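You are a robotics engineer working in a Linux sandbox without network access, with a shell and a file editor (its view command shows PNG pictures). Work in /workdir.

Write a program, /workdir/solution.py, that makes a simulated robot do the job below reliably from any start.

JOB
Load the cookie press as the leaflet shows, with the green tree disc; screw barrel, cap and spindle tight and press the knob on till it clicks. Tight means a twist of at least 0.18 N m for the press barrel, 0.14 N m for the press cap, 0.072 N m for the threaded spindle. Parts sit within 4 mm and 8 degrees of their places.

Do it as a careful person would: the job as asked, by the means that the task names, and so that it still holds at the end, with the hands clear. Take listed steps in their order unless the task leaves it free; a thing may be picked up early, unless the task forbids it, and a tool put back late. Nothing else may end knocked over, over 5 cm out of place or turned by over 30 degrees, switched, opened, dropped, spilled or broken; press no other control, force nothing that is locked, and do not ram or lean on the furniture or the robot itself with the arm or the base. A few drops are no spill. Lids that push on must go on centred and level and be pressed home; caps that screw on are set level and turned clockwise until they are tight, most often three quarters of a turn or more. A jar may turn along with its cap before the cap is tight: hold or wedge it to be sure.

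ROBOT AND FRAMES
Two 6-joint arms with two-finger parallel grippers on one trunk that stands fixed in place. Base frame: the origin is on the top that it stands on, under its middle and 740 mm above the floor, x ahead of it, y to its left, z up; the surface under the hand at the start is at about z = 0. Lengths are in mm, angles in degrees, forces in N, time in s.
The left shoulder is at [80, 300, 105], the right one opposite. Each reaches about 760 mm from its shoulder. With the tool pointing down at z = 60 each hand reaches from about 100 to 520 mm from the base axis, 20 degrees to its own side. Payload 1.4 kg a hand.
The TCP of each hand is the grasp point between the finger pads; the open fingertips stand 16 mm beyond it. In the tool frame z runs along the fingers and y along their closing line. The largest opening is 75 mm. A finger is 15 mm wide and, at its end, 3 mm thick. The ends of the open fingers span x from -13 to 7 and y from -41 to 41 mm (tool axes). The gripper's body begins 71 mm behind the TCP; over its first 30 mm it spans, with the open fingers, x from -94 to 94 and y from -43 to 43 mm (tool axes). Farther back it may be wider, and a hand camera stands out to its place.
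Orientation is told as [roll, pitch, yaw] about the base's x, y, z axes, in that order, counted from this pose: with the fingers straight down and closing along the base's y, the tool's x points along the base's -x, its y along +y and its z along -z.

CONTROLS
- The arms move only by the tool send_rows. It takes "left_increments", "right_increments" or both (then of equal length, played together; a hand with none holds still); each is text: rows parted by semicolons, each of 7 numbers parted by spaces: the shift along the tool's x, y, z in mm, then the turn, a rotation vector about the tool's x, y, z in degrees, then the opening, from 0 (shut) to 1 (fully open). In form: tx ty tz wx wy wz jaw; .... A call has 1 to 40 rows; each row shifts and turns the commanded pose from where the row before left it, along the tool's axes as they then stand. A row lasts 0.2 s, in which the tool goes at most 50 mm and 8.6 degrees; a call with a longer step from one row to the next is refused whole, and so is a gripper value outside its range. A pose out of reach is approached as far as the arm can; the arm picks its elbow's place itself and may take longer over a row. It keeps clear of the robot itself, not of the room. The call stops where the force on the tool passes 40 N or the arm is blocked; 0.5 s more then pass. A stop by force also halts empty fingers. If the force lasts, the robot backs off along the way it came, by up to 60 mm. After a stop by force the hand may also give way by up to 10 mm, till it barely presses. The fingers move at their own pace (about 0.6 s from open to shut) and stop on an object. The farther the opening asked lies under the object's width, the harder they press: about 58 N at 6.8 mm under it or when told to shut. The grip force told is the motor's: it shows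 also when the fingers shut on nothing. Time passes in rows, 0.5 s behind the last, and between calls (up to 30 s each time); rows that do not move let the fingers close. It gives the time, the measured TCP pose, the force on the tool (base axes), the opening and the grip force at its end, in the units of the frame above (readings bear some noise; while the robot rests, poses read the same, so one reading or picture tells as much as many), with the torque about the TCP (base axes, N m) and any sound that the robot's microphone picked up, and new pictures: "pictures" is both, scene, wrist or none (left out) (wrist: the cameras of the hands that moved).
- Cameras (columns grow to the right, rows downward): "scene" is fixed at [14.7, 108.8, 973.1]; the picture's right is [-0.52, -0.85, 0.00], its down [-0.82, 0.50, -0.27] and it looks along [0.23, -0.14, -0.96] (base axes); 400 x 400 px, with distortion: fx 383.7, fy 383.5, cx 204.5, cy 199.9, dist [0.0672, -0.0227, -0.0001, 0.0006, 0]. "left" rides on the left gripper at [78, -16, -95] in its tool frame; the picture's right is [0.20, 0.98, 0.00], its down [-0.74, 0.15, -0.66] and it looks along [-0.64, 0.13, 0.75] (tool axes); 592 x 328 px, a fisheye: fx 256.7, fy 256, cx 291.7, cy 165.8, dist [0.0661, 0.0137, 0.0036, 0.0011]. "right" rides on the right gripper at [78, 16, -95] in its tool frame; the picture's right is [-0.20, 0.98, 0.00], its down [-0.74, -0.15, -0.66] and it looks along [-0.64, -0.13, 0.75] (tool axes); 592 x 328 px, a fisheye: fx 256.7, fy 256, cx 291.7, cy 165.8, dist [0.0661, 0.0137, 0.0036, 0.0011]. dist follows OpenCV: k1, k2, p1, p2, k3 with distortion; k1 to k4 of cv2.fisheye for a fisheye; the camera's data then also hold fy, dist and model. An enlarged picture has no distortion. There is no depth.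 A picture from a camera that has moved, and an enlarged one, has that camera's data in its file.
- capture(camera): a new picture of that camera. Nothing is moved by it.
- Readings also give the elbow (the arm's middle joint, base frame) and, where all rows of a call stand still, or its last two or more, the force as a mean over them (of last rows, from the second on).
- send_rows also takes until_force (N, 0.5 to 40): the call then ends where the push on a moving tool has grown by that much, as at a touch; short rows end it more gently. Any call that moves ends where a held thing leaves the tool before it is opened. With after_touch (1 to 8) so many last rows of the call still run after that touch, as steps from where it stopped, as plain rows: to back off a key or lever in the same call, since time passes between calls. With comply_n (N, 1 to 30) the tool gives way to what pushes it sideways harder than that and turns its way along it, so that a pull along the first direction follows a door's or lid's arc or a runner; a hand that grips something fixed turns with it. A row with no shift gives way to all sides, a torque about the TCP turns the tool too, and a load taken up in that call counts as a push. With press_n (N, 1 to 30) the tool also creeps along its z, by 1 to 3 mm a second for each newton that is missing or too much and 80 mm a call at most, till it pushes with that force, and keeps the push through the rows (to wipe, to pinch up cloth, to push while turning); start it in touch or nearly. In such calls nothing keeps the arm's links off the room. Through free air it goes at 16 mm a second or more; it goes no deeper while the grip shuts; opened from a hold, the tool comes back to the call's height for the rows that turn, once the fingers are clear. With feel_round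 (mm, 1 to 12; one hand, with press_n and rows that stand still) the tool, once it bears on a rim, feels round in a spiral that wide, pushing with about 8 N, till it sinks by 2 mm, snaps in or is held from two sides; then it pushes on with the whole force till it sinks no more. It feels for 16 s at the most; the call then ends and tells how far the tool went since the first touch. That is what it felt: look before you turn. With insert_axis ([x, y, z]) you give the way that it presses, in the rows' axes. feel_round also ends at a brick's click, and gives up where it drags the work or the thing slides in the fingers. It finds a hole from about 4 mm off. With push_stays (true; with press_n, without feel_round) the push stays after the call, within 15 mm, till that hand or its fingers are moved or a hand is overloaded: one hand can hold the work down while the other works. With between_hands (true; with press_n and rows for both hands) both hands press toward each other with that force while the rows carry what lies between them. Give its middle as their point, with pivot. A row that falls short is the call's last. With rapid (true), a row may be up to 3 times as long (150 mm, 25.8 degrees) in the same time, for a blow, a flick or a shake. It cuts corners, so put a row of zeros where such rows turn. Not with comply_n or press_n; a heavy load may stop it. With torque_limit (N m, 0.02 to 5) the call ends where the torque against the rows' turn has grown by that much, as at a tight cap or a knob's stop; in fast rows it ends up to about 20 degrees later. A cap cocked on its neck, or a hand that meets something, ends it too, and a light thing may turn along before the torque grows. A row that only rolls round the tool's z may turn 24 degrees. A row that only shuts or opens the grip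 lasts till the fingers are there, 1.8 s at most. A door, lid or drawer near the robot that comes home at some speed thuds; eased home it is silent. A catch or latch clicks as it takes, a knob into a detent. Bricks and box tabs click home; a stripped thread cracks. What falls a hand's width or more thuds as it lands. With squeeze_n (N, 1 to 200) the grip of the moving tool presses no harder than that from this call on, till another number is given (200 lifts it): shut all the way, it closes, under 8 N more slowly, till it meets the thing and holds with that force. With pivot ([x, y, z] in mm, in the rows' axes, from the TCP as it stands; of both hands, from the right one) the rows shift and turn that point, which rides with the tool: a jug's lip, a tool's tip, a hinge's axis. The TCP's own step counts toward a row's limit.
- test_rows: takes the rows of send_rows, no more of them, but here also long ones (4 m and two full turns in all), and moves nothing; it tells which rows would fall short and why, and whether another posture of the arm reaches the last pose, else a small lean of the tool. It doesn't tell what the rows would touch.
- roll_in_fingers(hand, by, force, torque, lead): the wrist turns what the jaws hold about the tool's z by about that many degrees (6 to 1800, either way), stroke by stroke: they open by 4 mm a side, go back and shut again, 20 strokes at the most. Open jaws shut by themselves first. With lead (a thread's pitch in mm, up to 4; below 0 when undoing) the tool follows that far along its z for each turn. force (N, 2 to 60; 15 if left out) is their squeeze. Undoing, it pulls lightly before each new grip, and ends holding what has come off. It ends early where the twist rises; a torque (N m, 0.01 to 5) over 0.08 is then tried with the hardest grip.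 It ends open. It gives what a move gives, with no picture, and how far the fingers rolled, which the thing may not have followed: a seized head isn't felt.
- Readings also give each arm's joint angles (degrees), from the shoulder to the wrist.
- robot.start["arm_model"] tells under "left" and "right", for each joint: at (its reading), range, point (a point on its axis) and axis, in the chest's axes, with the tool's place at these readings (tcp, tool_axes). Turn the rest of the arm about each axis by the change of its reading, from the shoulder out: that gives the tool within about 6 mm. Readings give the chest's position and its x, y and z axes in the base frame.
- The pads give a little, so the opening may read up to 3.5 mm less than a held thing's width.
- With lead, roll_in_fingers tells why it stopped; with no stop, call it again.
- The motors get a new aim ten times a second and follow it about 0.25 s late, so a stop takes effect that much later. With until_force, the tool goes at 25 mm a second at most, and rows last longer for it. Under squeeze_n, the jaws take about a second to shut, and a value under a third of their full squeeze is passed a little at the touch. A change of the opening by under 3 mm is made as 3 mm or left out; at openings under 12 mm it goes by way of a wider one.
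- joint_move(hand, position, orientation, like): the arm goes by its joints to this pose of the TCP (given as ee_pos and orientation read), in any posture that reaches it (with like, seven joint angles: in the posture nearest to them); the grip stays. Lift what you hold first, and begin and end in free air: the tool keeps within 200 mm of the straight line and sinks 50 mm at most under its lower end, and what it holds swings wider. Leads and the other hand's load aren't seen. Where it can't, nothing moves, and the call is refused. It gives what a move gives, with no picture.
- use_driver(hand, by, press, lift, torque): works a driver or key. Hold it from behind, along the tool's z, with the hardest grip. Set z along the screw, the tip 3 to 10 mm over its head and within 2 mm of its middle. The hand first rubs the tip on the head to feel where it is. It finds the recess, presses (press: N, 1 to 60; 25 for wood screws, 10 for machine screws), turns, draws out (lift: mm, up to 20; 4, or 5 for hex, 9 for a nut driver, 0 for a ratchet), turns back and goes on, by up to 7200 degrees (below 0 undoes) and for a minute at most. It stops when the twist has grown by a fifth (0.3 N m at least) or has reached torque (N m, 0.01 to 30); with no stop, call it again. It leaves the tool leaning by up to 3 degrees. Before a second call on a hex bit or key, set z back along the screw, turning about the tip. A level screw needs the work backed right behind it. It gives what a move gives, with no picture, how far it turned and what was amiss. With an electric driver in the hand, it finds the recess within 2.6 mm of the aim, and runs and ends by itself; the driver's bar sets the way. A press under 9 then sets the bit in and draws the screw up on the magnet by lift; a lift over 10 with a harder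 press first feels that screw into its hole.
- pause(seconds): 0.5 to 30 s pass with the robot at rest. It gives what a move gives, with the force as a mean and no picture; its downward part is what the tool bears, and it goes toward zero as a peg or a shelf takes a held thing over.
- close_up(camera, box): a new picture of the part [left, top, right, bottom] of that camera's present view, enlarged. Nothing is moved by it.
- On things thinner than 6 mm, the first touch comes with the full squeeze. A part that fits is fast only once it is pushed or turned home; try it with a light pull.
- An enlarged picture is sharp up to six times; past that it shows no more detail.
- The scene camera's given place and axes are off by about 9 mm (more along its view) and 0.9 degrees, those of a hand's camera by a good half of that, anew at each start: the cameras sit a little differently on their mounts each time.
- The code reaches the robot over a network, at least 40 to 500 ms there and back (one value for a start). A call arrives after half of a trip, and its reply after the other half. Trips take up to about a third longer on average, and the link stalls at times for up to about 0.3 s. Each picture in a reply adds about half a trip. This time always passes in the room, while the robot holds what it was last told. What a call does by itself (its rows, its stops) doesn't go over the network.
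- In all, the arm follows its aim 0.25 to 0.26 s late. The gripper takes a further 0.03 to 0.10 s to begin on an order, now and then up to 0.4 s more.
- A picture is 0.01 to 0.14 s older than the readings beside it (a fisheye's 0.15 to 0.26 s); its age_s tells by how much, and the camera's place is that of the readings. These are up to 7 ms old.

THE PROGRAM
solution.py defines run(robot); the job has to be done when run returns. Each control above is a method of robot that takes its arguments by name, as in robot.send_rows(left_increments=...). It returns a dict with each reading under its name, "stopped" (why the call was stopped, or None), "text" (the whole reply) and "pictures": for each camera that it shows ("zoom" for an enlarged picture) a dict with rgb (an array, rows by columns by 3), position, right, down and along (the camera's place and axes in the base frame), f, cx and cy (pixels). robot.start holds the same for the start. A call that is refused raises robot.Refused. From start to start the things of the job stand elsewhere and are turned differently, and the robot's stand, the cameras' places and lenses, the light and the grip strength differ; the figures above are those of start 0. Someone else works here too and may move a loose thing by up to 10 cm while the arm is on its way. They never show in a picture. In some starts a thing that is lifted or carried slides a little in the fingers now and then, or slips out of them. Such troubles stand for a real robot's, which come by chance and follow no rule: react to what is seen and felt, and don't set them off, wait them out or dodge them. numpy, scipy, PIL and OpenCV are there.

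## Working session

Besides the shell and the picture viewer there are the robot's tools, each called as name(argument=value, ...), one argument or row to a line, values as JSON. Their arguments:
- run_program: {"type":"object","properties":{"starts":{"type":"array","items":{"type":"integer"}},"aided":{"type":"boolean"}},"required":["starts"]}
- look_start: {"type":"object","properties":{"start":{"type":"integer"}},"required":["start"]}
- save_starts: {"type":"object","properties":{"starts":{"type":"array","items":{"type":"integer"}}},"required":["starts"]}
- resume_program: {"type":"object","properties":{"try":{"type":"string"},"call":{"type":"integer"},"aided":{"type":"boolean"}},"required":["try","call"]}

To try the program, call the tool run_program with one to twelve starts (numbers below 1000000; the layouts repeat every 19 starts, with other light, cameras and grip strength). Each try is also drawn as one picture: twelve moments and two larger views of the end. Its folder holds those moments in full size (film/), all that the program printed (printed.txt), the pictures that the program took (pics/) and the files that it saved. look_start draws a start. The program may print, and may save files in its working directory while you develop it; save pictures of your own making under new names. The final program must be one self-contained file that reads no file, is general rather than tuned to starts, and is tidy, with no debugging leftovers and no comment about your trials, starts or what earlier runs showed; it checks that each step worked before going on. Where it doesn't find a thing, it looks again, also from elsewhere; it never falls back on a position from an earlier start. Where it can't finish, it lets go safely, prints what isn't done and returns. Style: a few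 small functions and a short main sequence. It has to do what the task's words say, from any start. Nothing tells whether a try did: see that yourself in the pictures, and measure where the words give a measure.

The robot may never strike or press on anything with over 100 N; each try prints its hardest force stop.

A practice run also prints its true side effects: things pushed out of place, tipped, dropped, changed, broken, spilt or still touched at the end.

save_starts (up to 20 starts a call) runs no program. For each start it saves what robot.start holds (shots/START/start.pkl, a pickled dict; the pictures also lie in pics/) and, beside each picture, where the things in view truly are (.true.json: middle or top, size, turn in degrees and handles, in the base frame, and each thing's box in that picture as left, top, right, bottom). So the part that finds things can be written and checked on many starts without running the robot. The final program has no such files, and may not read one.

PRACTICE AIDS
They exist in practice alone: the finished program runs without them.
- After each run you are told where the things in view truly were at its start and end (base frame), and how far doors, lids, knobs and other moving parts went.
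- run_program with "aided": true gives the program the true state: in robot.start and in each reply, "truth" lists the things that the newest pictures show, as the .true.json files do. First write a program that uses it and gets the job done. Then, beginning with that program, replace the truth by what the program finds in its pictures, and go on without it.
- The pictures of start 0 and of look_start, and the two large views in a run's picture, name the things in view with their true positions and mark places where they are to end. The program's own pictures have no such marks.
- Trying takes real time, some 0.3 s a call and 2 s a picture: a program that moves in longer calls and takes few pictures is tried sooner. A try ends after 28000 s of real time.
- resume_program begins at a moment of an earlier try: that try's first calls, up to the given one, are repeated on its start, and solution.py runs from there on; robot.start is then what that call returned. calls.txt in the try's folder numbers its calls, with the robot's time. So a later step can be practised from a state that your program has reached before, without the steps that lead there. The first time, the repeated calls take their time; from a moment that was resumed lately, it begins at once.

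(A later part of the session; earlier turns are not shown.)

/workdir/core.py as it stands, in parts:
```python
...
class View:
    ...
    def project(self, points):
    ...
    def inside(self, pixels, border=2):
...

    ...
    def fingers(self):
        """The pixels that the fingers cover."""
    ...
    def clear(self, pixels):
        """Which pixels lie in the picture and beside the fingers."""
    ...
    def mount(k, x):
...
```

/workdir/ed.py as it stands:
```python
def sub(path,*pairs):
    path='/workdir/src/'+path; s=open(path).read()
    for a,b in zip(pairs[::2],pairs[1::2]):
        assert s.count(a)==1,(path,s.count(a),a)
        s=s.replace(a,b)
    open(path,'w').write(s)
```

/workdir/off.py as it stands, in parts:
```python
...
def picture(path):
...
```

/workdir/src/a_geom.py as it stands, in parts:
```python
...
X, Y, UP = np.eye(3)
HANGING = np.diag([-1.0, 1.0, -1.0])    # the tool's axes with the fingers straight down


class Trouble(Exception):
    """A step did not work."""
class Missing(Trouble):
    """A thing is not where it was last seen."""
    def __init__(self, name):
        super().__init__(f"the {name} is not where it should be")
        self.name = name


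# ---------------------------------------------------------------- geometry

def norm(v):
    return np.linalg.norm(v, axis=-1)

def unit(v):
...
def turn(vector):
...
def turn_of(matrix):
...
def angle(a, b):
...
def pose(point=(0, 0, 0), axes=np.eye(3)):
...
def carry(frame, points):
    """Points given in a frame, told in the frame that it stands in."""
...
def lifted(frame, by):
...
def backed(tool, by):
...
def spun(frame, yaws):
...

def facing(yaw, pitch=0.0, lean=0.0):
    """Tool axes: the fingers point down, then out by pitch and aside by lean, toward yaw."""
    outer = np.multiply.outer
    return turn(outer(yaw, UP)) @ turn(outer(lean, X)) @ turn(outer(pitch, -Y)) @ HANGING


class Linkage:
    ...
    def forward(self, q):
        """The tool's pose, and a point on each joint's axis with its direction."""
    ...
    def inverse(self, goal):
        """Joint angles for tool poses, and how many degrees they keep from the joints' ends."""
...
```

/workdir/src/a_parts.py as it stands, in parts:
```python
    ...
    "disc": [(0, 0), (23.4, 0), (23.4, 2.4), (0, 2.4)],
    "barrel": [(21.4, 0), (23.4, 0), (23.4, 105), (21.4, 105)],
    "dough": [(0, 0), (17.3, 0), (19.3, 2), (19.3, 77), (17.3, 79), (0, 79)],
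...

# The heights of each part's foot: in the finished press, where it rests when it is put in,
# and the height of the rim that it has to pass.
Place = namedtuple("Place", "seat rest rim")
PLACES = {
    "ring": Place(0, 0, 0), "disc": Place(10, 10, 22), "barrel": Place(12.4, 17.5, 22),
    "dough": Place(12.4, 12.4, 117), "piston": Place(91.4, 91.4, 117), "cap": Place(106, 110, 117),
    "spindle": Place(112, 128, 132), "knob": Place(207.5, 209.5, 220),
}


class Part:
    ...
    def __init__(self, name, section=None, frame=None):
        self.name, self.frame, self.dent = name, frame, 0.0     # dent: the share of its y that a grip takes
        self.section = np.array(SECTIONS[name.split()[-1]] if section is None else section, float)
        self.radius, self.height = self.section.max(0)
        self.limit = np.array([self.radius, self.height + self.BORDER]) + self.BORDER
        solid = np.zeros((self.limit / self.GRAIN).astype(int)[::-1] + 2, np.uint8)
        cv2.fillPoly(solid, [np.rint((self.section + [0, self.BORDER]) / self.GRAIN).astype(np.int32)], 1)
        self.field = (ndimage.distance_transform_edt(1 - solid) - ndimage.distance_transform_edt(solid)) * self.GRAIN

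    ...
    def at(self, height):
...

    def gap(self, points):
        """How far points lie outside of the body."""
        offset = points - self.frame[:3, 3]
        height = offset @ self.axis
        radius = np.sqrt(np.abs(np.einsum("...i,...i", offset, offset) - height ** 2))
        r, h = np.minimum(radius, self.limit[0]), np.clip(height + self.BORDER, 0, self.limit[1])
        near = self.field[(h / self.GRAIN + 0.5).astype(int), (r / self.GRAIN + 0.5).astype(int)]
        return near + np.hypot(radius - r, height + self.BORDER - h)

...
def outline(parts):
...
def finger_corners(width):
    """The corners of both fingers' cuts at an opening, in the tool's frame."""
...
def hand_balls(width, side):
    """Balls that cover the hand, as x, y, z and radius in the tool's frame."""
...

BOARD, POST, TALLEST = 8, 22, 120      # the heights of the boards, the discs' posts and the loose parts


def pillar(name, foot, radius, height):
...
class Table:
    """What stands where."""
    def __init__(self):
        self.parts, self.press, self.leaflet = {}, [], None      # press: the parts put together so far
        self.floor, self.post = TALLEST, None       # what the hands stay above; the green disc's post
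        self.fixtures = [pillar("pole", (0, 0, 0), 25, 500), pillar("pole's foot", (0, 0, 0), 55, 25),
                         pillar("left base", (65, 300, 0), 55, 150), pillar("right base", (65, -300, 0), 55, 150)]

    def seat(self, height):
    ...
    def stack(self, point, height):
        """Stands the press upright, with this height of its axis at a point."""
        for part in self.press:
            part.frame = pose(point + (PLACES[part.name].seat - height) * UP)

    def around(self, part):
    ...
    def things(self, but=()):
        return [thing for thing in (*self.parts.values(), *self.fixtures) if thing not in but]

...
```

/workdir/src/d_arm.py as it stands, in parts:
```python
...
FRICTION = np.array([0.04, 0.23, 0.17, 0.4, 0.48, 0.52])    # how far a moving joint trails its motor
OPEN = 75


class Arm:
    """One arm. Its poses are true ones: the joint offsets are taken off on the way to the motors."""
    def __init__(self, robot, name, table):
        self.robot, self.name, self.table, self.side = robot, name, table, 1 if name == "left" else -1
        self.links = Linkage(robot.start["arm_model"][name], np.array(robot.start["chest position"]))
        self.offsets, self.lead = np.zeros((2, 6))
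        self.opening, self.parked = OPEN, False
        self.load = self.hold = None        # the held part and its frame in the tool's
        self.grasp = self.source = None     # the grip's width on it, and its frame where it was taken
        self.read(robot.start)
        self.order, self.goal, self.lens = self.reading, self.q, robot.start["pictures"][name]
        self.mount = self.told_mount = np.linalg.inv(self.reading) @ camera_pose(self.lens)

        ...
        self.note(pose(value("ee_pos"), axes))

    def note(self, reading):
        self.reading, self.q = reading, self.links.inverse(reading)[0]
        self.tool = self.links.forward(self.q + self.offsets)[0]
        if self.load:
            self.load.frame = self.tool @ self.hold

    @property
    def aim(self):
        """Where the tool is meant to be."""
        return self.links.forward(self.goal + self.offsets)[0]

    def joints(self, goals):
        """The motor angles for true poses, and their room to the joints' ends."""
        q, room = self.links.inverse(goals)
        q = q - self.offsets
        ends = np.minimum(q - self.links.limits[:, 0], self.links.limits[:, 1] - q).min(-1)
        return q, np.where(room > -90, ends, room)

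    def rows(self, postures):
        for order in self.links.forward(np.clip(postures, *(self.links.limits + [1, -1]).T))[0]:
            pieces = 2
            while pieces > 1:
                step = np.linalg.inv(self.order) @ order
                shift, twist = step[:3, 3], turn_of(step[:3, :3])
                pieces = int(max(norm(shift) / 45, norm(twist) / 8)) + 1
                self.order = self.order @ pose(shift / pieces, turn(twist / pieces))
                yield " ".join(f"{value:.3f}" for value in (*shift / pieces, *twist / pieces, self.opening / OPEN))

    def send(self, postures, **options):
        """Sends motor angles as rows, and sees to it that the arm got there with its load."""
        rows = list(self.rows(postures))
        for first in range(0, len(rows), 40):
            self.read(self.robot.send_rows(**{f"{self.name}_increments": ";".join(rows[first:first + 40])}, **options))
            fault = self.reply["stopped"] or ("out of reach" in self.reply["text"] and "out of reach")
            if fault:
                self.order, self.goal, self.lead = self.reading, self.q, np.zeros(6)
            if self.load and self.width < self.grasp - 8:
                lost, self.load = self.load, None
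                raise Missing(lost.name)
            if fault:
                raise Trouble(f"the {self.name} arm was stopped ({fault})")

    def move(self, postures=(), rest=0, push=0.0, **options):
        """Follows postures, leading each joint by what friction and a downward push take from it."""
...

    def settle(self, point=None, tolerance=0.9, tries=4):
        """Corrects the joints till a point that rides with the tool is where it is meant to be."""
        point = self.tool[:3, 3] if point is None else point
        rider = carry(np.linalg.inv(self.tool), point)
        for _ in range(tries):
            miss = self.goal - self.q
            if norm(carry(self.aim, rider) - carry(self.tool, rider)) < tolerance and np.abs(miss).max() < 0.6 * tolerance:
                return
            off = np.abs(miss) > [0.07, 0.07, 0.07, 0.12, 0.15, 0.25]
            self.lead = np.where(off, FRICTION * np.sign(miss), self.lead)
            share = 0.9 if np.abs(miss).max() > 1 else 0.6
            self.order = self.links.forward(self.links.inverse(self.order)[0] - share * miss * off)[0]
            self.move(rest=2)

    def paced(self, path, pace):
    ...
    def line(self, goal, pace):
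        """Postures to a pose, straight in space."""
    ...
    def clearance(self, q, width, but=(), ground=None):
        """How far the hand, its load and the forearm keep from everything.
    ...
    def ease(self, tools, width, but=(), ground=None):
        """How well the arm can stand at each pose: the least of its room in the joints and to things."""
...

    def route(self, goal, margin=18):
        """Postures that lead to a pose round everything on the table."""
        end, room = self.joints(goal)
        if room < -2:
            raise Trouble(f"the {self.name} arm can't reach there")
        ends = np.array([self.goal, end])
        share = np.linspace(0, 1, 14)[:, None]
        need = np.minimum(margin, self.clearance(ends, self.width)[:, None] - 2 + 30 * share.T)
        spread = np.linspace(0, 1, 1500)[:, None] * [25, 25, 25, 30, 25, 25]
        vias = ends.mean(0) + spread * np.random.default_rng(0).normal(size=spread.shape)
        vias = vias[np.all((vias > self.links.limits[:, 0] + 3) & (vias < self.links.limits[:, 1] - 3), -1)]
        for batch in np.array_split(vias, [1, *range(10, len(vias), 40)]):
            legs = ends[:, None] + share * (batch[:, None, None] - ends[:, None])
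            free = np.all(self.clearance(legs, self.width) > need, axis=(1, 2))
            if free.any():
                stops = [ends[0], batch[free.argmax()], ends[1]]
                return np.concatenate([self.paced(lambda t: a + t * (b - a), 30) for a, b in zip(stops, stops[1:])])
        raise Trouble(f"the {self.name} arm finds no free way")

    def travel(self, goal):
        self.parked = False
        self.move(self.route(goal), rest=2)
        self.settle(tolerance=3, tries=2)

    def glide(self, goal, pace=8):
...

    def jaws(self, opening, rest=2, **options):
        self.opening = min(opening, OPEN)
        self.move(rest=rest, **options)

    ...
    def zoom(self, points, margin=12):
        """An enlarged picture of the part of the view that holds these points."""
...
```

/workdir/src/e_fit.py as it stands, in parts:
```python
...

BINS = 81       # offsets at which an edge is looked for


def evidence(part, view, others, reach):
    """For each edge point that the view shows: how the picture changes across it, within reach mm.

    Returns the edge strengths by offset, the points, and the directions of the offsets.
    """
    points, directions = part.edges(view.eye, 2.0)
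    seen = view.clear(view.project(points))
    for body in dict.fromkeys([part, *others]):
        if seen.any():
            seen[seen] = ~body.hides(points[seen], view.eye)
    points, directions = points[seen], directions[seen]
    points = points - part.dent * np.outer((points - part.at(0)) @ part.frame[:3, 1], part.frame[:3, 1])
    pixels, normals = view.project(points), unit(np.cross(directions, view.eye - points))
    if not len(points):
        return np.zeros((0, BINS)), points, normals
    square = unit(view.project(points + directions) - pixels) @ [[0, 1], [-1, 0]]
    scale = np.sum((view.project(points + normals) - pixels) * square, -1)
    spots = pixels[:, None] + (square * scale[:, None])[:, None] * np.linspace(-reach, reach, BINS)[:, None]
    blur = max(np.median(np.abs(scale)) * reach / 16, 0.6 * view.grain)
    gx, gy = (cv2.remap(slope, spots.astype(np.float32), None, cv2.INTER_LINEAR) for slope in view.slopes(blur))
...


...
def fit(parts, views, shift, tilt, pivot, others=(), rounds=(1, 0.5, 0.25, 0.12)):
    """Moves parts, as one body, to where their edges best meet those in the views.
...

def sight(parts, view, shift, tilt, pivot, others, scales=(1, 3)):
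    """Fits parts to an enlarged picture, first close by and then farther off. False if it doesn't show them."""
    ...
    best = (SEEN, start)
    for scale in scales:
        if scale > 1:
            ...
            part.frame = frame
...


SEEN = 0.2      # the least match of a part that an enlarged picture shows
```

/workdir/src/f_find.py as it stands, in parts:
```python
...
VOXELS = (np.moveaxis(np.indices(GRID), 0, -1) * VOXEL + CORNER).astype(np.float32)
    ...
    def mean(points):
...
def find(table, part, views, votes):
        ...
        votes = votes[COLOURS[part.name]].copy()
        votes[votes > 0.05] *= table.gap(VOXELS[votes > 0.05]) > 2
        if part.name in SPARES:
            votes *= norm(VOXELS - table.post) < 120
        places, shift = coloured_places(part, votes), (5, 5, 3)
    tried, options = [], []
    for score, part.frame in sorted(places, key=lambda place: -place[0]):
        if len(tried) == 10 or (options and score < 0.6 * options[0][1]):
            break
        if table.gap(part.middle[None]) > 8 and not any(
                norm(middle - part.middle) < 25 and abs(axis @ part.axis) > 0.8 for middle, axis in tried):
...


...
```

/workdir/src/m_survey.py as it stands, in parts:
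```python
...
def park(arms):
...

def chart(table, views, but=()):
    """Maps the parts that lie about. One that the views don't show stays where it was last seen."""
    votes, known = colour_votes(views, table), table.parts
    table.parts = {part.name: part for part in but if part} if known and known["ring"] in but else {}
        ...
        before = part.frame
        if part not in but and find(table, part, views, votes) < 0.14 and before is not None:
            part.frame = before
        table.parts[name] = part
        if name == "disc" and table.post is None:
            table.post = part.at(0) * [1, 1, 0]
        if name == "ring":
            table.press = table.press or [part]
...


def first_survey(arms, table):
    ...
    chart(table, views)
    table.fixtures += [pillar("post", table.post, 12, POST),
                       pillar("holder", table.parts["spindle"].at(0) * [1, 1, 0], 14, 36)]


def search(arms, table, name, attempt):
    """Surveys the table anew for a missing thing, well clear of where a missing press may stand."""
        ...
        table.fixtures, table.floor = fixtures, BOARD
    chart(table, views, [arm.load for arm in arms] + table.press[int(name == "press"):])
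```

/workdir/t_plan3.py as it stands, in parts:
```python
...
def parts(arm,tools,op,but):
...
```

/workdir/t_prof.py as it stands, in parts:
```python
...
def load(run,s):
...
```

```bash
cd /workdir; cp -r src /workdir/tmp/src_024; python - <<'E'
from ed import sub
sub('a_parts.py',
'''"barrel": [(21.4, 0), (23.4, 0), (23.4, 105), (21.4, 105)],''',
'''"barrel": [(21, 0), (22.6, 0), (23.4, 1.5), (22.6, 9), (22.6, 96), (23.4, 103.5), (22.6, 105), (21.8, 105),
               (21, 104.2)],''',
'''# The heights of each part's foot: in the finished press, where it rests when it is put in,
# and the height of the rim that it has to pass.
Place = namedtuple("Place", "seat rest rim")
PLACES = {
    "ring": Place(0, 0, 0), "disc": Place(10, 10, 22), "barrel": Place(12.4, 17.5, 22),
    "dough": Place(12.4, 12.4, 117), "piston": Place(91.4, 91.4, 117), "cap": Place(106, 110, 117),
    "spindle": Place(112, 128, 132), "knob": Place(207.5, 209.5, 220),
}
''','''# The heights of each part's foot in the finished press and where it rests when it is put in,
# the height of the rim that it has to pass, and how far off the vertical it is best seen there.
Place = namedtuple("Place", "seat rest rim slant")
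PLACES = {
    "disc": Place(10, 10, 22, 20), "barrel": Place(12.4, 17.4, 22, 50), "dough": Place(12.4, 12.4, 117, 20),
    "piston": Place(91.4, 91.4, 117, 25), "cap": Place(106, 110.5, 117, 50), "spindle": Place(112, 128, 132, 55),
    "knob": Place(207.5, 209.5, 220, 55),
}
''',
'''        self.name, self.frame, self.dent = name, frame, 0.0     # dent: the share of its y that a grip takes
''','''        self.name, self.frame = name, frame
        self.level = 0.0        # the height of its foot in the press
        self.dent = 0.0         # the share of its y that a grip takes
        self.directed = name != "barrel"        # whether it is known which end is its foot
''',
'''    def gap(self, points):
        """How far points lie outside of the body."""''','''    @property
    def end_for_end(self):
        return pose(self.height * UP, turn(180 * X))

    def reverse(self):
        self.frame = self.frame @ self.end_for_end

    def circle(self, radius, height):
        """Points round the axis, for one radius or many."""
        return carry(self.frame, np.multiply.outer(radius, turn(YAWS[:, None] * UP) @ X) + height * UP)

    def gap(self, points):
        """How far points lie outside of the body."""''',
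'''            part.frame = pose(point + (PLACES[part.name].seat - height) * UP)
''','''            part.frame = pose(point + (part.level - height) * UP)

    def add(self, part, level):
        part.level, part.frame = level, self.seat(level)
        self.press.append(part)
''')
sub('a_geom.py','''HANGING = np.diag([-1.0, 1.0, -1.0])    # the tool's axes with the fingers straight down
''','''HANGING = np.diag([-1.0, 1.0, -1.0])    # the tool's axes with the fingers straight down
YAWS = np.arange(-180, 180, 6.0)
''','''def facing(''','''def grid(*ranges):
    """All combinations of values, as one array for each range."""
    return np.reshape(np.meshgrid(*ranges), (len(ranges), -1))


def facing(''')
sub('d_arm.py',
'''        self.opening, self.parked = OPEN, False
''','''        self.opening, self.parked, self.clicked = OPEN, False, False
''',
'''            fault = self.reply["stopped"] or ("out of reach" in self.reply["text"] and "out of reach")
            if fault:
''','''            self.clicked |= "snap" in self.reply["text"] or "click" in self.reply["text"]
            short = np.linalg.inv(self.reading) @ orders[first:first + 40][-1]
            far = norm(short[:3, 3]) > 30 or norm(turn_of(short[:3, :3])) > 15
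            fault = self.reply["stopped"] or (far and "out of reach" in self.reply["text"] and "out of reach")
            if fault:
''',
'''                yield " ".join(f"{value:.3f}" for value in (*shift / pieces, *twist / pieces, self.opening / OPEN))
''','''                values = (*shift / pieces, *twist / pieces, self.opening / OPEN)
                yield " ".join(f"{value:.3f}" for value in values), self.order
''',
'''        rows = list(self.rows(postures))
''','''        rows, orders = zip(*self.rows(postures))
''',
'''    def rows(self, postures):
''','''    def rows(self, postures):
        """The rows that lead through motor angles, each with the pose that it orders."""
''',
'''    def settle(self, point=None, tolerance=0.9, tries=4):
        """Corrects the joints till a point that rides with the tool is where it is meant to be."""
        point = self.tool[:3, 3] if point is None else point
        rider = carry(np.linalg.inv(self.tool), point)
        for _ in range(tries):
            miss = self.goal - self.q
            if norm(carry(self.aim, rider) - carry(self.tool, rider)) < tolerance and np.abs(miss).max() < 0.6 * tolerance:
                return
            off = np.abs(miss) > [0.07, 0.07, 0.07, 0.12, 0.15, 0.25]
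            self.lead = np.where(off, FRICTION * np.sign(miss), self.lead)
            share = 0.9 if np.abs(miss).max() > 1 else 0.6
            self.order = self.links.forward(self.links.inverse(self.order)[0] - share * miss * off)[0]
            self.move(rest=2)
''','''    def nudge(self, posture):
        """Goes to a posture close by, making up for what the joints have missed of the last one."""
        miss, way = self.goal - self.q, posture - self.q
        self.goal, self.lead = posture, np.where(np.abs(way) > SLACK, FRICTION * np.sign(way), self.lead)
        share = np.where(np.abs(miss) > SLACK, 0.9 if np.abs(miss).max() > 1 else 0.6, 0)
        self.order = self.links.forward(self.links.inverse(self.order)[0] - share * miss)[0]
        self.move(rest=2)

    def settle(self, tolerance, tries=2):
        for _ in range(tries):
            if norm(self.aim[:3, 3] - self.tool[:3, 3]) > tolerance or np.abs(self.goal - self.q).max() > 0.6 * tolerance:
                self.nudge(self.goal)

    def creep(self, goal):
        """Nears a pose in short steps. No joint has to turn back then, to go on along the same line."""
        for posture in self.line(goal, 2.2):
            self.nudge(posture)
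''',
'''OPEN = 75
''','''SLACK = np.array([0.05, 0.07, 0.07, 0.1, 0.12, 0.25])       # misses that are not worth a correction
OPEN = 75
''',
'''    def route(self, goal, margin=18):''','''    def route(self, goal):''',
'''        need = np.minimum(margin, self.clearance(ends, self.width)[:, None] - 2 + 30 * share.T)
''','''        at_ends = self.clearance(ends, self.width)[:, None] - 2
''',
'''        for batch in np.array_split(vias, [1, *range(10, len(vias), 40)]):
            legs = ends[:, None] + share * (batch[:, None, None] - ends[:, None])
            free = np.all(self.clearance(legs, self.width) > need, axis=(1, 2))
''','''        for margin, batch in itertools.product((18, 8), np.array_split(vias, [1, *range(10, len(vias), 40)])):
            legs = ends[:, None] + share * (batch[:, None, None] - ends[:, None])
            need = np.minimum(margin, at_ends + (2 * margin - 6) * share.T)
            free = np.all(self.clearance(legs, self.width) > need, axis=(1, 2))
''',
'''        self.settle(tolerance=3, tries=2)
''','''        self.settle(3)
''',
'''    def jaws(self, opening''','''    def retreat(self):
        """Backs out along the fingers till they are clear."""
        ways = np.arange(30, 90, 10)
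        tools = pose(-np.outer(ways, self.aim[:3, 2])) @ self.aim
        self.glide(tools[np.argmax(np.minimum(self.ease(tools, self.width), 16) - ways / 20)])

    def jaws(self, opening''')
sub('e_fit.py','''def sight(parts, view, shift, tilt, pivot, others, scales=(1, 3)):''','''def sight(parts, view, shift, tilt, pivot, others):''',
'for scale in scales:','for scale in (1, 3):',
'''

SEEN = 0.2      # the least match of a part that an enlarged picture shows
''','',
'''BINS = 81       # offsets at which an edge is looked for
''','''BINS = 81       # offsets at which an edge is looked for
SEEN = 0.2      # the least match of a part that an enlarged picture shows
''')
E
tail -5 src/e_fit.py; tail -c 200 src/d_arm.py | cat -A | tail -5
```

```text
    for part, frame in zip(parts, best[1]):
        part.frame = frame
    return best[0] > SEEN


        box = [int(v) for v in (*(middle - half), *(middle + half))]$
        return self.view(self.robot.close_up(camera=self.name, box=box)["pictures"]["zoom"])$
$
$
$
```

```bash
cd /workdir; cat > src/n_look.py <<'E'
# ---------------------------------------------------------------- looking closely

Vantage = namedtuple("Vantage", "score arm tool")


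def vantage(arms, parts, points, way, slant):
    """The best pose for a hand's camera to see points of some parts from, at a slant to a direction."""
    middle, distance = (points.max(0) + points.min(0)) / 2, 125 + 0.7 * np.ptp(points, axis=0).max()
    frames, options = pose(middle, facing(*grid(YAWS[::2], np.arange(-20, 61, 10), (-25, 0, 25)))), []
    for arm in arms:
        spot = arm.mount[:3, 3] * [1, 0, 1] + distance * turn((-12 if arm.load else -28) * Y) @ UP
        tools = frames @ pose(-spot)
        lines = (tools @ arm.mount)[:, :3, 3] - middle
        off = np.abs(angle(lines, way) - slant)
        tools, lines, off = tools[off < 25], lines[off < 25], off[off < 25]
        free = arm.table.gap(middle + lines[:, None] * np.linspace(0.2, 1, 9)[:, None], [arm.load, *parts]).min(-1)
        score = np.minimum(np.minimum(arm.ease(tools, arm.span), free - 5), 20) - off / 2.5 - effort(arm, tools)
        options.append(Vantage(score.max() - 4 * arm.parked, arm, tools[score.argmax()]))
    return max(options, key=lambda option: option.score)


def effort(arm, tools):
    return 0.015 * norm(turn_of(tools[:, :3, :3] @ arm.tool[:3, :3].T))


def go(arms, arm, tool):
    """Takes one hand to a pose, with the other out of its way."""
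    park([other for other in arms if other is not arm])
    arm.travel(tool)


def find_exactly(arm, part):
    view = arm.zoom(outline([part]), 30)
    if not sight([part], view, 3, (3, 3, 0), part.centre, arm.table.around(part)):
        raise Missing(part.name)


def find_press(arm, view, height, but):
    """Finds the press without one part in an enlarged picture, most exactly about a height."""
    table = arm.table
    shown = [part for part in table.press if part.name not in INNER and part is not but]
    seen = sight(shown, view, (2.5, 2.5, 1.5), (0.2, 0.2, 0), table.seat(height), [but, *table.press])
    table.stack(table.press[0].at(height), height)
    return seen


def rim_edge(part, view, radius, height):
    """How marked an edge there is at a radius of the barrel's end, once that end is fitted to the view."""
    fit([part], [view], 1.5, (1, 1, 0), part.frame @ pose(height * UP))
    radii = np.arange(20, 24, 0.1)
    pixels = view.project(part.circle(radii, height))
    tones = cv2.remap(view.tones, pixels.astype(np.float32), None, cv2.INTER_LINEAR)
    steps = norm(np.gradient(ndimage.uniform_filter1d(tones, 3, 0), axis=0)) * view.clear(pixels).all(0)
    return (steps / (steps.max(0) + 0.01)).mean(1)[np.abs(radii - radius) < 0.25].max()


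def tell_ends(arms, part):
    """Finds the barrel's foot, which alone takes the ring's thread. Its top is chamfered inside."""
    foot, top = (vantage(arms, [part], part.circle(part.radius, height), way, 32)
                 for height, way in ((0, -part.axis), (part.height, part.axis)))
    if foot.score > top.score:
        top = foot
        part.reverse()
    go(arms, top.arm, top.tool)
    find_exactly(top.arm, part)
    view = top.arm.zoom(part.circle(part.radius, part.height))
    chamfered = rim_edge(part, view, 21.8, part.height)
    part.reverse()
    if chamfered > rim_edge(part, view, 21, 0):
        part.reverse()


def astray(table, part, height):
    """How far a part's foot is beside the press's axis, how far above a height, and how much it leans."""
    offset = part.at(0) - table.seat(height)[:3, 3]
    return norm(offset[:2]), offset[2], angle(part.axis, UP)


def green_share(view, points):
    columns, rows = np.rint(view.project(points)[view.clear(view.project(points))]).astype(int).T
    return np.sum(view.rgb[rows, columns, 1] > view.rgb[rows, columns, 0]) / max(len(rows), 1)


def inspect(arms, table, part):
    """Checks that a part which the hand has left rests in the press. If not, it no longer counts to it."""
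    place, ring = PLACES[part.name], table.press[0]
    _, arm, tool = vantage(arms, table.press, outline(table.press), UP, place.slant)
    go(arms, arm, tool)
    view = arm.zoom(outline(table.press))
    if not find_press(arm, view, place.rim, part):
        raise Missing("press")
    table.press.remove(part)
    if part.name == "disc":     # the ring's wall mirrors it, so its colour tells more than its edges
        seen = green_share(view, ring.circle(26, place.rim)) < 0.03 and green_share(view, ring.circle(19, 12)) > 0.5
    else:
        seen = sight([part], view, (1, 1, 2), (2, 2, 0), part.centre, table.press)
    if not seen:
        raise Missing(part.name)
    aside, above, lean = astray(table, part, place.rest)
    if part.name == "barrel" and above < -2.6:
        part.reverse()
        raise Trouble("the barrel's thread doesn't catch this way up")
    if aside > 3.5 or above > 3.5 or lean > 6:
        raise Trouble(f"the {part.name} sits {above:.0f} mm high, {aside:.0f} mm aside and {lean:.0f} degrees askew")
    table.add(part, place.rest)


E
cat > src/p_hands.py <<'E'
# ---------------------------------------------------------------- taking

# The height on the part that meets this spot of the tool, the tool's pitches against the part's
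# axis (the best first), and the squeeze in N.
Grip = namedtuple("Grip", "height spot pitches squeeze")
GRIPS = {
    "disc": Grip(1.2, (2, 0, 12), (12, 20, 4, 28, -8), 25),
    "barrel": Grip(72, (-2, 0, 2), (55, 63, 45, -55, -65, -45, 70), 200),
    "dough": Grip(70, (0, 0, 8), (20, 28, 12, 36, 45, 55, 65, -55, 75, -65), 4),
    "piston": Grip(19.5, (2, 0, 12.5), (12, 20, 28, 4, -8, -20), 200),
    "cap": Grip(8, (1, 0, 10), (12, 20, 28, 4, -8, -20), 200),
    "spindle": Grip(89, (-1, 0, 4), (30, 25, 36, 45, 55, 65, -55, -65), 200),
    "knob": Grip(9, (1, 0, 10), (28, 22, 35, -28, -36, -45), 200),
}
CROSSWISE = (80, -80, 65, -65, 95, -95, 55, -55, 110, -110)       # pitches for a part that is only laid aside
LONG, EITHER_WAY_UP = ("barrel", "dough", "spindle"), ("disc", "dough")
STANDOFF = 48       # how far behind a grip the hand stops to look

Stance = namedtuple("Stance", "score arm tool")     # the tool's pose in the part's frame


def holding(grip, pitch):
    """The frame of a part in that of the tool which grips it."""
    return pose(grip.spot) @ np.linalg.inv(pose(grip.height * UP, facing(0, pitch)))


def girth(part, height):
    radii = np.arange(0, 40, 0.25)
    return 2 * radii[part.gap(carry(part.frame, np.outer(radii, X) + height * UP)) <= 0].max()


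def ground(part):
    return min(outline([part])[:, 2].min(), BOARD + 5)


def room_at_press(arm, part, hold, width):
    """For each yaw, how well the arm can stand over the press and put a part in."""
    table, place = arm.table, PLACES[part.name]
    low, high = (arm.ease(spun(table.seat(level), YAWS) @ np.linalg.inv(hold), width, [part, *table.press], 0)
                 for level in (max(place.rest, place.rim + 12 - GRIPS[part.name].height), place.rim + 20))
    return np.minimum(low, high + 2)


def stance(arms, part, aside):
    """The best arm and grip to take a part with and, unless it is only laid aside, to put it in."""
    grip, turns, best = GRIPS[part.name], spun(np.eye(4), YAWS), Stance(0, None, None)
    width = girth(part, grip.height) + 9
    if part.name in EITHER_WAY_UP or (aside and part.name == "barrel"):
        turns = np.r_[turns, turns @ part.end_for_end]
    near_first = sorted(arms, key=lambda arm: -arm.side * part.middle[1])
    for (rank, pitch), arm in itertools.product(enumerate(CROSSWISE if aside else grip.pitches), near_first):
        hold = holding(grip, pitch)
        tools = part.frame @ turns @ np.linalg.inv(hold)
        tools = tools[tools[:, 2, 2] < -0.3]
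        if len(tools) and best.score < 15 - 0.5 * rank:
            score = np.minimum(arm.ease(tools, width, [part], ground(part)),
                               arm.ease(backed(tools, STANDOFF), OPEN, [], ground(part)) + 3)
            worth = min(score.max(), 16) - 0.5 * rank
            if worth > best.score and not aside:
                worth = min(worth, room_at_press(arm, part, hold, width).max() - 0.5 * rank)
            if worth > best.score:
                tool = tools[np.argmax(score - effort(arm, tools))]
                best = Stance(worth, arm, np.linalg.inv(part.frame) @ tool)
    return best


def approach(arms, part, aside):
    """Brings a hand right behind its grip on a part, and finds the part exactly from there."""
    for _ in range(3):
        _, arm, tool = stance(arms, part, aside)
        if arm is None:
            raise Trouble(f"there is no room to grip the {part.name} as it lies")
        foot, axis = part.at(0), part.axis
        go(arms, arm, backed(part.frame @ tool, STANDOFF))
        find_exactly(arm, part)
        if norm(part.at(0) - foot) < 9 and angle(part.axis, axis) < 6:
            break
    return arm, part.frame @ tool


def measure_load(arm, view):
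    """Finds how the load sits in the fingers."""
    part = arm.load
    pivot = arm.tool @ pose(GRIPS[part.name].spot)
    seen = sight([part], view, (2, 0.5, 2), (0.7, 3, 0.7), pivot, arm.table.around(part))
    arm.hold = np.linalg.inv(arm.tool) @ part.frame
    return seen


def take(arms, part, aside=False):
    """Grips a part and lifts it. Tells which arm has it."""
    grip = GRIPS[part.name]
    width = girth(part, grip.height)
    arm, tool = approach(arms, part, aside)
    rooms = [arm.ease(tool, width + spare, [part], ground(part)) for spare in (9, 16)]
    arm.opening = width + (16 if rooms[1] > min(rooms[0], 10) - 1 else 9)
    tips = carry(tool, finger_corners(arm.opening)[:, 0].reshape(-1, 3))[:, 2].min()
    tool = lifted(tool, max(ground(part) + min(grip.height - 2.7, 2) - tips, 0))
    arm.glide(backed(tool, 28), 10)
    arm.settle(1.2)
    arm.glide(tool, 7)
    if tips > ground(part):
        arm.settle(1.2)
    arm.jaws(0, 6, squeeze_n=grip.squeeze)
    if not 0.7 * width < arm.width < width + 4:
        raise Missing(part.name)
    if part.name in EITHER_WAY_UP and part.axis @ tool[:3, 2] > 0:
        part.reverse()
    part.dent = max(1 - arm.width / width, 0) * arm.tool[:3, 1] @ part.frame[:3, :3] * (part.name == "dough")
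    arm.load, arm.hold = part, np.linalg.inv(arm.tool) @ part.frame
    arm.grasp, arm.source = arm.width, part.frame
    arm.glide(lifted(arm.aim, 50))
    measure_load(arm, arm.zoom(outline([part]), 20))
    return arm


def let_go(arm, opening):
    if arm.load:
        arm.load.dent, arm.load = np.zeros(3), None
    arm.jaws(opening, 3)
    arm.retreat()


def set_down(arm, tool):
    """Lowers the load at a pose of the tool till it bears on the table, and lets go."""
    arm.travel(lifted(tool, 45))
    arm.glide(lifted(tool, 12))
    arm.settle(1.5)
    for height in range(9, -13, -3):
        arm.glide(lifted(tool, height))
        if arm.tool[2, 3] > arm.aim[2, 3] + 2.5:
            break
    let_go(arm, arm.width + 12)


def lay_aside(arm):
    """Lays a long part on the bare table and square to the arm, where it can be gripped from either end."""
    part, table, pitches = arm.load, arm.table, np.arange(-70, 71)
    pitch = pitches[np.abs((facing(0, pitches) @ arm.hold[:3, 2])[:, 2]).argmin()]
    bearing, reach, side = grid(np.arange(-70, 71, 5), (260, 300, 340, 380), (-90, 90))
    spots = arm.links.points[0] * [1, 1, 0] + reach[:, None] * (turn(bearing[:, None] * UP) @ X)
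    tools = pose(spots + part.radius * UP, facing(bearing + side, pitch)) @ pose(-carry(arm.hold, part.height / 2 * UP))
    off_boards = norm(spots[:, None] - [stand.at(0) for stand in table.stands]).min(-1) - BOARD_SPAN
    score = np.minimum(arm.ease(tools, OPEN, [], 0), 13) + np.minimum(table.gap(spots, [part]), 70) / 5
    set_down(arm, tools[np.argmax(score + np.minimum(off_boards, 0) / 5 - norm(spots - table.press[0].middle) / 100)])


def fetch(arms, table, part):
    """Takes a part such that it can go in foot first. One that lies badly for that is first laid aside."""
    if part.name == "barrel" and astray(table, part, 0)[0] > 10:
        tell_ends(arms, part)
    if part.name in LONG and part.axis[2] < 0.7 and stance(arms, part, False).score < 6:
        lay_aside(take(arms, part, aside=True))
    return take(arms, part)


# ---------------------------------------------------------------- putting in

def longest_run(free):
    """The highest yaw and the span of the longest run of free yaws."""
    labels = ndimage.label(np.tile(free, 2))[0]
    run = np.flatnonzero(labels == np.bincount(labels, labels > 0).argmax()) if free.any() else np.zeros(1)
    span = min(6 * np.ptp(run), 150)
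    return YAWS[0] + 6 * run.mean() + span / 2, span


def over(arm, height, yaw):
    """The tool's pose that holds its load on the press's axis."""
    return spun(arm.table.seat(height), yaw) @ np.linalg.inv(arm.hold)


def look_at_both(arm):
    """Finds the load and the press in one picture. Tells whether it shows the press."""
    rim = PLACES[arm.load.name].rim
    view = arm.zoom(np.r_[outline([arm.load]), arm.table.press[0].circle(32, rim)])
    if not measure_load(arm, view):
        raise Trouble(f"the {arm.load.name} doesn't show in the fingers")
    return find_press(arm, view, rim, arm.load)


def deepest(arm, yaw, opening):
    """How low the load can be held before it rests or the fingers near the press."""
    place = PLACES[arm.load.name]
    levels = np.arange(place.rim + 12, place.rest - 2.5, -0.5)
    balls = np.r_[hand_balls(arm.width, arm.side), hand_balls(opening, arm.side)]
    gaps = arm.table.gap(carry(over(arm, levels, yaw), balls[:, :3]), [arm.load]) - balls[:, 3]
    return levels[max(np.cumprod(gaps.min(-1) > 2.8).sum() - 1, 0)]


def bring(arm, yaw):
    """Carries the load over the press. Where it will hide the press, the hand first looks from elsewhere."""
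    table, height = arm.table, PLACES[arm.load.name].rim + 20
    hidden = arm.hold[0, 2] > 0.25
    arm.travel(vantage([arm], table.press, outline(table.press), UP, 40).tool if hidden else over(arm, height, yaw))
    if not look_at_both(arm):
        raise Missing("press")
    if hidden:
        arm.travel(over(arm, height, yaw))


def line_up(arm, yaw, level):
    """Brings the load's foot to a level on the press's axis, from above."""
    for _ in range(4):
        arm.glide(over(arm, level + 8, yaw), 5)
        arm.creep(over(arm, level, yaw))
        look_at_both(arm)
        aside, _, lean = astray(arm.table, arm.load, level)
        if aside < 0.9 and lean < 2:
            return


def insert(arm, yaw, opening):
    """Lowers the load into the press as far as the fingers can go with it."""
    part, place = arm.load, PLACES[arm.load.name]
    for _ in range(4):
        depth = deepest(arm, yaw, opening)
        start = max(place.rim + 3, depth)
        line_up(arm, yaw, start)
        if depth > place.rim:
            return
        above_rim = arm.aim
        for level in sorted({max(depth, place.rim - 12), depth}, reverse=True):
            arm.glide(lifted(above_rim, level - start), 3 if level > place.rim - 20 else 8)
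            measure_load(arm, arm.zoom(outline([part]), 20))
            aside, above, lean = astray(arm.table, part, max(level, place.rest))
            if aside > 4 or above > 2.7 or lean > 6:
                break
        else:
            return
        arm.glide(lifted(above_rim, 8), 5)
        look_at_both(arm)
    raise Trouble(f"the {part.name} doesn't go in")


def press_home(arm):
    """Pushes the load down ever harder till it has clicked."""
    for push in range(8, 34, 4):
        arm.move(rest=2, push=push)
        if arm.clicked:
            break
    arm.move(rest=3, push=np.linspace(push, 0, 5)[1:])
    if not arm.clicked:
        raise Trouble(f"the {arm.load.name} doesn't click")


def put_in(arm):
    part, place = arm.load, PLACES[arm.load.name]
    opening = girth(part, GRIPS[part.name].height) + (4 if part.name == "piston" else 12)
    room = room_at_press(arm, part, arm.hold, opening)
    yaw, span = longest_run(room > min(8, room.max() - 3)) if part.name == "spindle" else (YAWS[room.argmax()], 0)
    bring(arm, yaw)
    arm.clicked = False
    insert(arm, yaw, opening)
    if part.name == "knob":
        press_home(arm)
    arm.load, part.dent = None, np.zeros(3)
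    arm.table.add(part, place.rest)
    if part.name == "spindle":      # it stands by itself only once its thread has caught
        stroke(arm, part.frame, arm.hold, yaw, span, THREADS["spindle"]._replace(push=6), [])
    let_go(arm, opening)


E
cat > src/q_screw.py <<'E'
# ---------------------------------------------------------------- screwing

# How a threaded part is gripped, its thread's lead, the twist that is tight in N m, and the push in N
# by which the table's friction holds the press against that twist.
Thread = namedtuple("Thread", "grip lead tight push")
THREADS = {
    "barrel": Thread(Grip(95, (0, 0, 4), (12, 20, 4, 28), 200), 3, 0.18, 27),
    "cap": Thread(GRIPS["cap"]._replace(pitches=(12, 20, 28, 4)), 3, 0.14, 23),
    "spindle": Thread(GRIPS["spindle"]._replace(pitches=(25, 30, 20, 36)), 4, 0.072, 15),
}


def free_turn(arm, part, hold):
    """The first yaw and the span of the longest free stroke round a part's axis."""
    tools = spun(part.frame, YAWS) @ np.linalg.inv(hold)
    rooms = [arm.ease(backed(tools, by), OPEN, arm.table.press, 0) for by in (0, 35)]
    return longest_run((rooms[0] > 9) & (rooms[1] > 3))


def best_turner(arms, part, grip):
    """The arm and the hold that give the longest strokes."""
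    def worth(option):
        arm, pitch = option
        return free_turn(arm, part, holding(grip, pitch))[1] - 2 * abs(pitch - 12) - 20 * arm.parked
    arm, pitch = max(itertools.product(arms, grip.pitches), key=worth)
    return arm, holding(grip, pitch)


def is_tight(twists, thread):
    """Whether the last two twists pass the wrist's own friction by the tight one."""
    return len(twists) > 2 and min(twists[-2:]) - min(np.median(twists), 0.14) > thread.tight + 0.015


def stroke(arm, axis, hold, start, span, thread, twists):
    """Turns the gripped part clockwise while pressing down, noting the twists. Tells the yaw that it got to."""
    push = thread.push
    arm.move(rest=3, push=np.linspace(0, push, 4))
    for angles in np.split(np.linspace(0, span, 4 * int(span / 26 + 1) + 1)[1:], int(span / 26 + 1)):
        tools = spun(lifted(axis, -thread.lead * angles / 360), start - angles) @ np.linalg.inv(hold)
        arm.move(arm.joints(tools)[0], push=push)
        twists.append(arm.moment[2])
        push = np.clip(push + 0.5 * (thread.push - arm.force[2]), 0.5 * thread.push, thread.push + 5)
        if angles[0] > span / 8 + 10 and is_tight(twists, thread):
            break
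    arm.move(rest=3, push=np.linspace(push, 0, 5)[1:])
    return start - angles[-1]


def follow(arm, part):
    """Finds the press, and how high the part that is being screwed in stands in it."""
    table, rim = arm.table, PLACES[part.name].rim
    view = arm.zoom(np.r_[outline([part]), table.press[0].circle(32, rim)])
    if not sight([part], view, (2, 2, 1.2), (0.3, 0.3, 0), part.centre, table.press):
        raise Missing("press")
    foot = part.middle - part.height / 2 * UP
    table.stack(np.append(foot[:2], table.press[0].at(0)[2]), 0)
    find_press(arm, view, rim, part)
    part.level = foot[2] - table.press[0].at(0)[2]
    table.stack(foot, part.level)


def screw(arms, table, part):
    thread, place, twists = THREADS[part.name], PLACES[part.name], []
    arm, hold = best_turner(arms, part, thread.grip)
    opening = girth(part, thread.grip.height) + 16

    def gripping(yaw):
        return spun(part.frame, yaw) @ np.linalg.inv(hold)
    start, span = free_turn(arm, part, hold)
    go(arms, arm, backed(gripping(start), 35))
    arm.opening, left = opening, ((place.rest - place.seat) / thread.lead + 1.2) * 360
    follow(arm, part)
    while left > 0 and span > 20:
        arm.glide(gripping(start), 7)
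        arm.settle(1.5)
        arm.jaws(0, squeeze_n=200)
        yaw = stroke(arm, part.frame, hold, start, span, thread, twists)
        left, part.level = left - (start - yaw), max(part.level - thread.lead * (start - yaw) / 360, place.seat)
        table.stack(np.append(carry(arm.tool @ hold, thread.grip.height * UP)[:2], table.press[0].at(0)[2]), 0)
        arm.jaws(opening)
        if not is_tight(twists, thread):
            start, span = free_turn(arm, part, hold)
            start = yaw + (start - yaw + 90) % 360 - 90
        arm.move(arm.joints(gripping(np.linspace(yaw, start, int(abs(start - yaw) / 6) + 2)))[0], rest=2)
        follow(arm, part)
        if is_tight(twists, thread) and part.level < place.seat + 2.5:
            arm.retreat()
            part.level = place.seat
            return
    raise Trouble(f"the {part.name} doesn't get tight")


E
cat > src/z_main.py <<'E'
# ---------------------------------------------------------------- the job

def withdraw(arm):
    """Gets a hand clear after a step went wrong. It keeps what it holds."""
    if arm.parked:
        return
    try:
        arm.move(rest=5)
        if arm.load:
            arm.glide(lifted(arm.aim, np.clip(PLACES[arm.load.name].rim + 20 - arm.load.at(0)[2], 0, 70)))
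        elif arm.opening < OPEN or arm.clearance(arm.q, OPEN) < 10:
            let_go(arm, arm.width + 12)
    except Trouble as trouble:
        print(f"while withdrawing: {trouble}")


def give_up(arm):
    """Puts back what the hand holds, and gets it clear."""
    try:
        if arm.load:
            set_down(arm, arm.source @ np.linalg.inv(arm.hold))
        park([arm])
    except Trouble as trouble:
        print(f"while clearing the {arm.name} hand: {trouble}")


def assemble(arms, table, part):
    """Puts a part in its place in the press, and tries again where that goes wrong."""
    missing, place = None, PLACES[part.name]
    for attempt in range(1, 9):
        try:
            if missing:
                search(arms, table, missing, attempt)
            if part not in table.press:
                put_in(next((arm for arm in arms if arm.load), None) or fetch(arms, table, part))
            if part.level == place.rest:
                inspect(arms, table, part)
            if part.name in THREADS:
                screw(arms, table, part)
            return
        except Trouble as trouble:
            print(f"{part.name}: {trouble}")
            missing = getattr(trouble, "name", None)
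            if isinstance(trouble, Slipped) and astray(table, part, 0)[0] < 15:      # it may have fallen in
                missing = None
                table.add(part, place.rest)
            for arm in arms:
                withdraw(arm)
    raise Trouble(f"gave up on the {part.name}")


def run(robot):
    table, steps = Table(), list(PLACES)
    arms = [Arm(robot, name, table) for name in ("left", "right")]
    try:
        first_survey(arms, table)
        while steps:
            assemble(arms, table, table.parts[steps[0]])
            steps.pop(0)
        print("The press is loaded, tight and has its knob on.")
    except (Trouble, robot.Refused) as trouble:
        print(f"Stopped: {trouble}. Not done: {', '.join(steps)}.")
    for arm in arms:
        give_up(arm)
E
python - <<'E'
from ed import sub
sub('a_geom.py','''        self.name = name

''','''        self.name = name


class Slipped(Missing):
    """A thing has left the fingers."""

''')
sub('a_parts.py','''        self.dent = 0.0         # the share of its y that a grip takes
        self.directed = name != "barrel"        # whether it is known which end is its foot
''','''        self.dent = np.zeros(3)     # along which of its directions a grip squashes it, and by what share
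''','''self.level = 0.0        # the''','''self.level = 0.0            # the''',
'''    "knob": Place(207.5, 209.5, 220, 55),
}
''','''    "knob": Place(207.5, 209.5, 220, 55),
}
INNER = ("disc", "dough", "piston")
''',
'''BOARD, POST, TALLEST = 8, 22, 120      # the heights of the boards, the discs' posts and the loose parts
''','''BOARD, POST, TALLEST = 8, 22, 120       # the heights of the boards, the discs' posts and the loose parts
BOARD_SPAN = 205                        # how far a board may reach from a stand on it
''',
'''        self.floor, self.post = TALLEST, None       # what the hands stay above; the green disc's post
''','''        self.floor = TALLEST        # what the hands stay above
        self.stands = [pillar("post", -999 * UP, 12, POST), pillar("holder", -999 * UP, 14, 36)]
''',
'''(*self.parts.values(), *self.fixtures)''','''(*self.parts.values(), *self.stands, *self.fixtures)''')
sub('e_fit.py','''    points = points - part.dent * np.outer((points - part.at(0)) @ part.frame[:3, 1], part.frame[:3, 1])
''','''    dent = part.frame[:3, :3] @ part.dent
    points = points - np.outer((points - part.at(0)) @ dent, unit(dent))
''')
sub('d_arm.py','raise Missing(lost.name)','raise Slipped(lost.name)',
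'''    def joints(self, goals):''','''    @property
    def span(self):
        """The opening that the fingers need room for."""
        return max(self.width, self.opening)

    def joints(self, goals):''',
'self.clearance(ends, self.width)','self.clearance(ends, self.span)','self.clearance(legs, self.width)','self.clearance(legs, self.span)',
'''till they are clear."""''','''till they have room to open."""''',
'''        self.glide(tools[np.argmax(np.minimum(self.ease(tools, self.width), 16) - ways / 20)])
''','''        self.glide(tools[np.argmax(np.minimum(self.ease(tools, OPEN), 16) - ways / 20)])
        self.opening = OPEN
''')
sub('f_find.py','''            votes *= norm(VOXELS - table.post) < 120
''','''            votes *= norm(VOXELS - table.stands[0].middle) < 120
''','''        votes[votes > 0.05] *= table.gap(VOXELS[votes > 0.05]) > 2
''','''        votes[votes > 0.05] *= table.gap(VOXELS[votes > 0.05], table.stands) > 2
''','table.gap(part.middle[None]) > 8','table.gap(part.middle[None], table.stands) > 8',
'''    tried, options = [], []
''','''    tried, options = [], [(0, -1, part.frame)]
''','''(options and score < 0.6 * options[0][1])''','''(tried and score < 0.6 * options[1][1])''')
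sub('m_survey.py','''def chart(table, views, but=()):
    """Maps the parts that lie about. One that the views don't show stays where it was last seen."""
''','''def chart(table, views, but=(), missing=None):
    """Maps the parts that lie about. One that the views hardly show stays where it was, unless it is missed there."""
''','''< 0.14 and before is not None:''','''< 0.14 and before is not None and name != missing:''',
'''        if name == "disc" and table.post is None:
            table.post = part.at(0) * [1, 1, 0]
''','''        for stand, (owner, level) in zip(table.stands, (("disc", POST), ("spindle", BOARD))):
            upright = abs(part.axis[2]) > 0.95 and abs(outline([part])[:, 2].min() - level - 3) < 8
            if name == owner and part not in but and (upright or before is None):
                stand.frame = pose(part.middle * [1, 1, 0])
''','''    table.fixtures += [pillar("post", table.post, 12, POST),
                       pillar("holder", table.parts["spindle"].at(0) * [1, 1, 0], 14, 36)]
''','',
'''    chart(table, views, [arm.load for arm in arms] + table.press[int(name == "press"):])''',
'''    placed = [arm.load for arm in arms] + table.press[int(name == "press"):]
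    chart(table, views, placed, "ring" if name == "press" else name)''')
E
sh build.sh; python -c "import core"; cat fake.py | head -40; grep -n "post" src/*.py
```

```text
"""python fake.py START : dry run of solution.py on an ideal blind robot"""
import sys,os,runpy; sys.path.insert(0,'/workdir')
from off import *
class Fake:
    class Refused(Exception): pass
    def __init__(s,n):
        s.cmd={}; s.vs,s.start=pickle.load(open(f'/workdir/cal/{n}.pkl','rb')); s.start['truth']=json.load(open(f'/workdir/shots/{n%19}/pics/000_scene.true.json'))['things']; s.r=dict(s.start); s.r['stopped']=None; s.r['text']=''
    def send_rows(s,**kw):
        for h in ('left','right'):
            if h+'_increments' not in kw: continue
            if h not in s.cmd:
                T=pose(s.r[h+'_ee_pos'],Rotation.from_euler('xyz',s.r[h+'_orientation'],degrees=True).as_matrix()@HANGING)
                K=Linkage(s.start['arm_model'][h],np.array(s.start['chest position'])); s.cmd[h]=[T,K,K.inverse(T)[0]]
            T,K,q=s.cmd[h]; Ts=[]
            rows=np.array([r.split() for r in kw[h+'_increments'].split(';')],float); assert len(rows)<=40
            for r in rows:
                assert norm(r[:3])<=50 and norm(r[3:6])<=8.6 and 0<=r[6]<=1,r
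                T=T@pose(r[:3],turn(r[3:6])); Ts.append(T)
            for c,room in zip(*K.inverse(np.array(Ts))):
                assert room>0,room
                q=np.clip(q,c-FRICTION,c+FRICTION)
            s.cmd[h]=[T,K,q]; T=K.forward(q)[0]
            s.r[h+'_ee_pos']=np.round(T[:3,3],2).tolist(); s.r[h+'_orientation']=np.round(Rotation.from_matrix(T[:3,:3]@HANGING).as_euler('xyz',degrees=True),2).tolist()
            s.r[h+'_grip_width']=max(75*r[6],20); s.r['clock']+=0.2*len(rows)+0.7
        return dict(s.r)
    def capture(s,camera): return dict(s.r)
    def pause(s,seconds): return dict(s.r)
    def close_up(s,camera,box):
        assert 0<=box[0]<box[2]<=592 and 0<=box[1]<box[3]<=328,box
        def rd(r): return pose(r[camera+'_ee_pos'],Rotation.from_euler('xyz',r[camera+'_orientation'],degrees=True).as_matrix()@HANGING)
        C=rd(s.r)@np.linalg.inv(rd(s.start))@camera_pose(s.start['pictures'][camera])
        return dict(s.r,pictures={'zoom':dict(rgb=np.zeros((592,592,3),np.uint8),f=900,cx=296,cy=296,position=C[:3,3],right=C[:3,0],down=C[:3,1],along=C[:3,2])})
import off
_resume=off.resume
def resume(robot,path):
    r,arms,tb=_resume(robot,path)
    for a in arms: robot.cmd[a.name]=[a.order,a.links,a.q]; robot.r[a.name+'_ee_pos']=a.reading[:3,3].tolist(); robot.r[a.name+'_orientation']=Rotation.from_matrix(a.reading[:3,:3]@HANGING).as_euler('xyz',degrees=True).tolist()
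    return r,arms,tb
off.resume=resume
n=int(sys.argv[1]); d=f'/workdir/tmp/fake_start{n}'; os.makedirs(d,exist_ok=True); os.chdir(d)
src/a_geom.py:109:    """An arm's kinematics, for many postures at once."""
src/a_parts.py:149:BOARD, POST, TALLEST = 8, 22, 120       # the heights of the boards, the discs' posts and the loose parts
src/a_parts.py:163:        self.stands = [pillar("post", -999 * UP, 12, POST), pillar("holder", -999 * UP, 14, 36)]
src/b_cam.py:8:    """A hand camera's picture with the posture that it was taken in."""
src/d_arm.py:54:    def rows(self, postures):
src/d_arm.py:56:        for order in self.links.forward(np.clip(postures, *(self.links.limits + [1, -1]).T))[0]:
src/d_arm.py:66:    def send(self, postures, **options):
src/d_arm.py:68:        rows, orders = zip(*self.rows(postures))
src/d_arm.py:83:    def move(self, postures=(), rest=0, push=0.0, **options):
src/d_arm.py:84:        """Follows postures, leading each joint by what friction and a downward push take from it."""
src/d_arm.py:85:        postures = list(postures) or [self.goal]
src/d_arm.py:86:        postures = np.array(postures + postures[-1:] * rest)
src/d_arm.py:87:        tool, points, axes = self.links.forward(postures + self.offsets)
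src/d_arm.py:89:        orders = postures + np.degrees(torques / STIFFNESS)
src/d_arm.py:90:        for order, posture in zip(orders, postures):
src/d_arm.py:91:            self.lead = np.where(np.abs(posture - self.goal) > 0.03, FRICTION * np.sign(posture - self.goal), self.lead)
src/d_arm.py:93:            self.goal = posture
src/d_arm.py:96:    def nudge(self, posture):
src/d_arm.py:97:        """Goes to a posture close by, making up for what the joints have missed of the last one."""
src/d_arm.py:98:        miss, way = self.goal - self.q, posture - self.q
src/d_arm.py:99:        self.goal, self.lead = posture, np.where(np.abs(way) > SLACK, FRICTION * np.sign(way), self.lead)
src/d_arm.py:111:        for posture in self.line(goal, 2.2):
src/d_arm.py:112:            self.nudge(posture)
```

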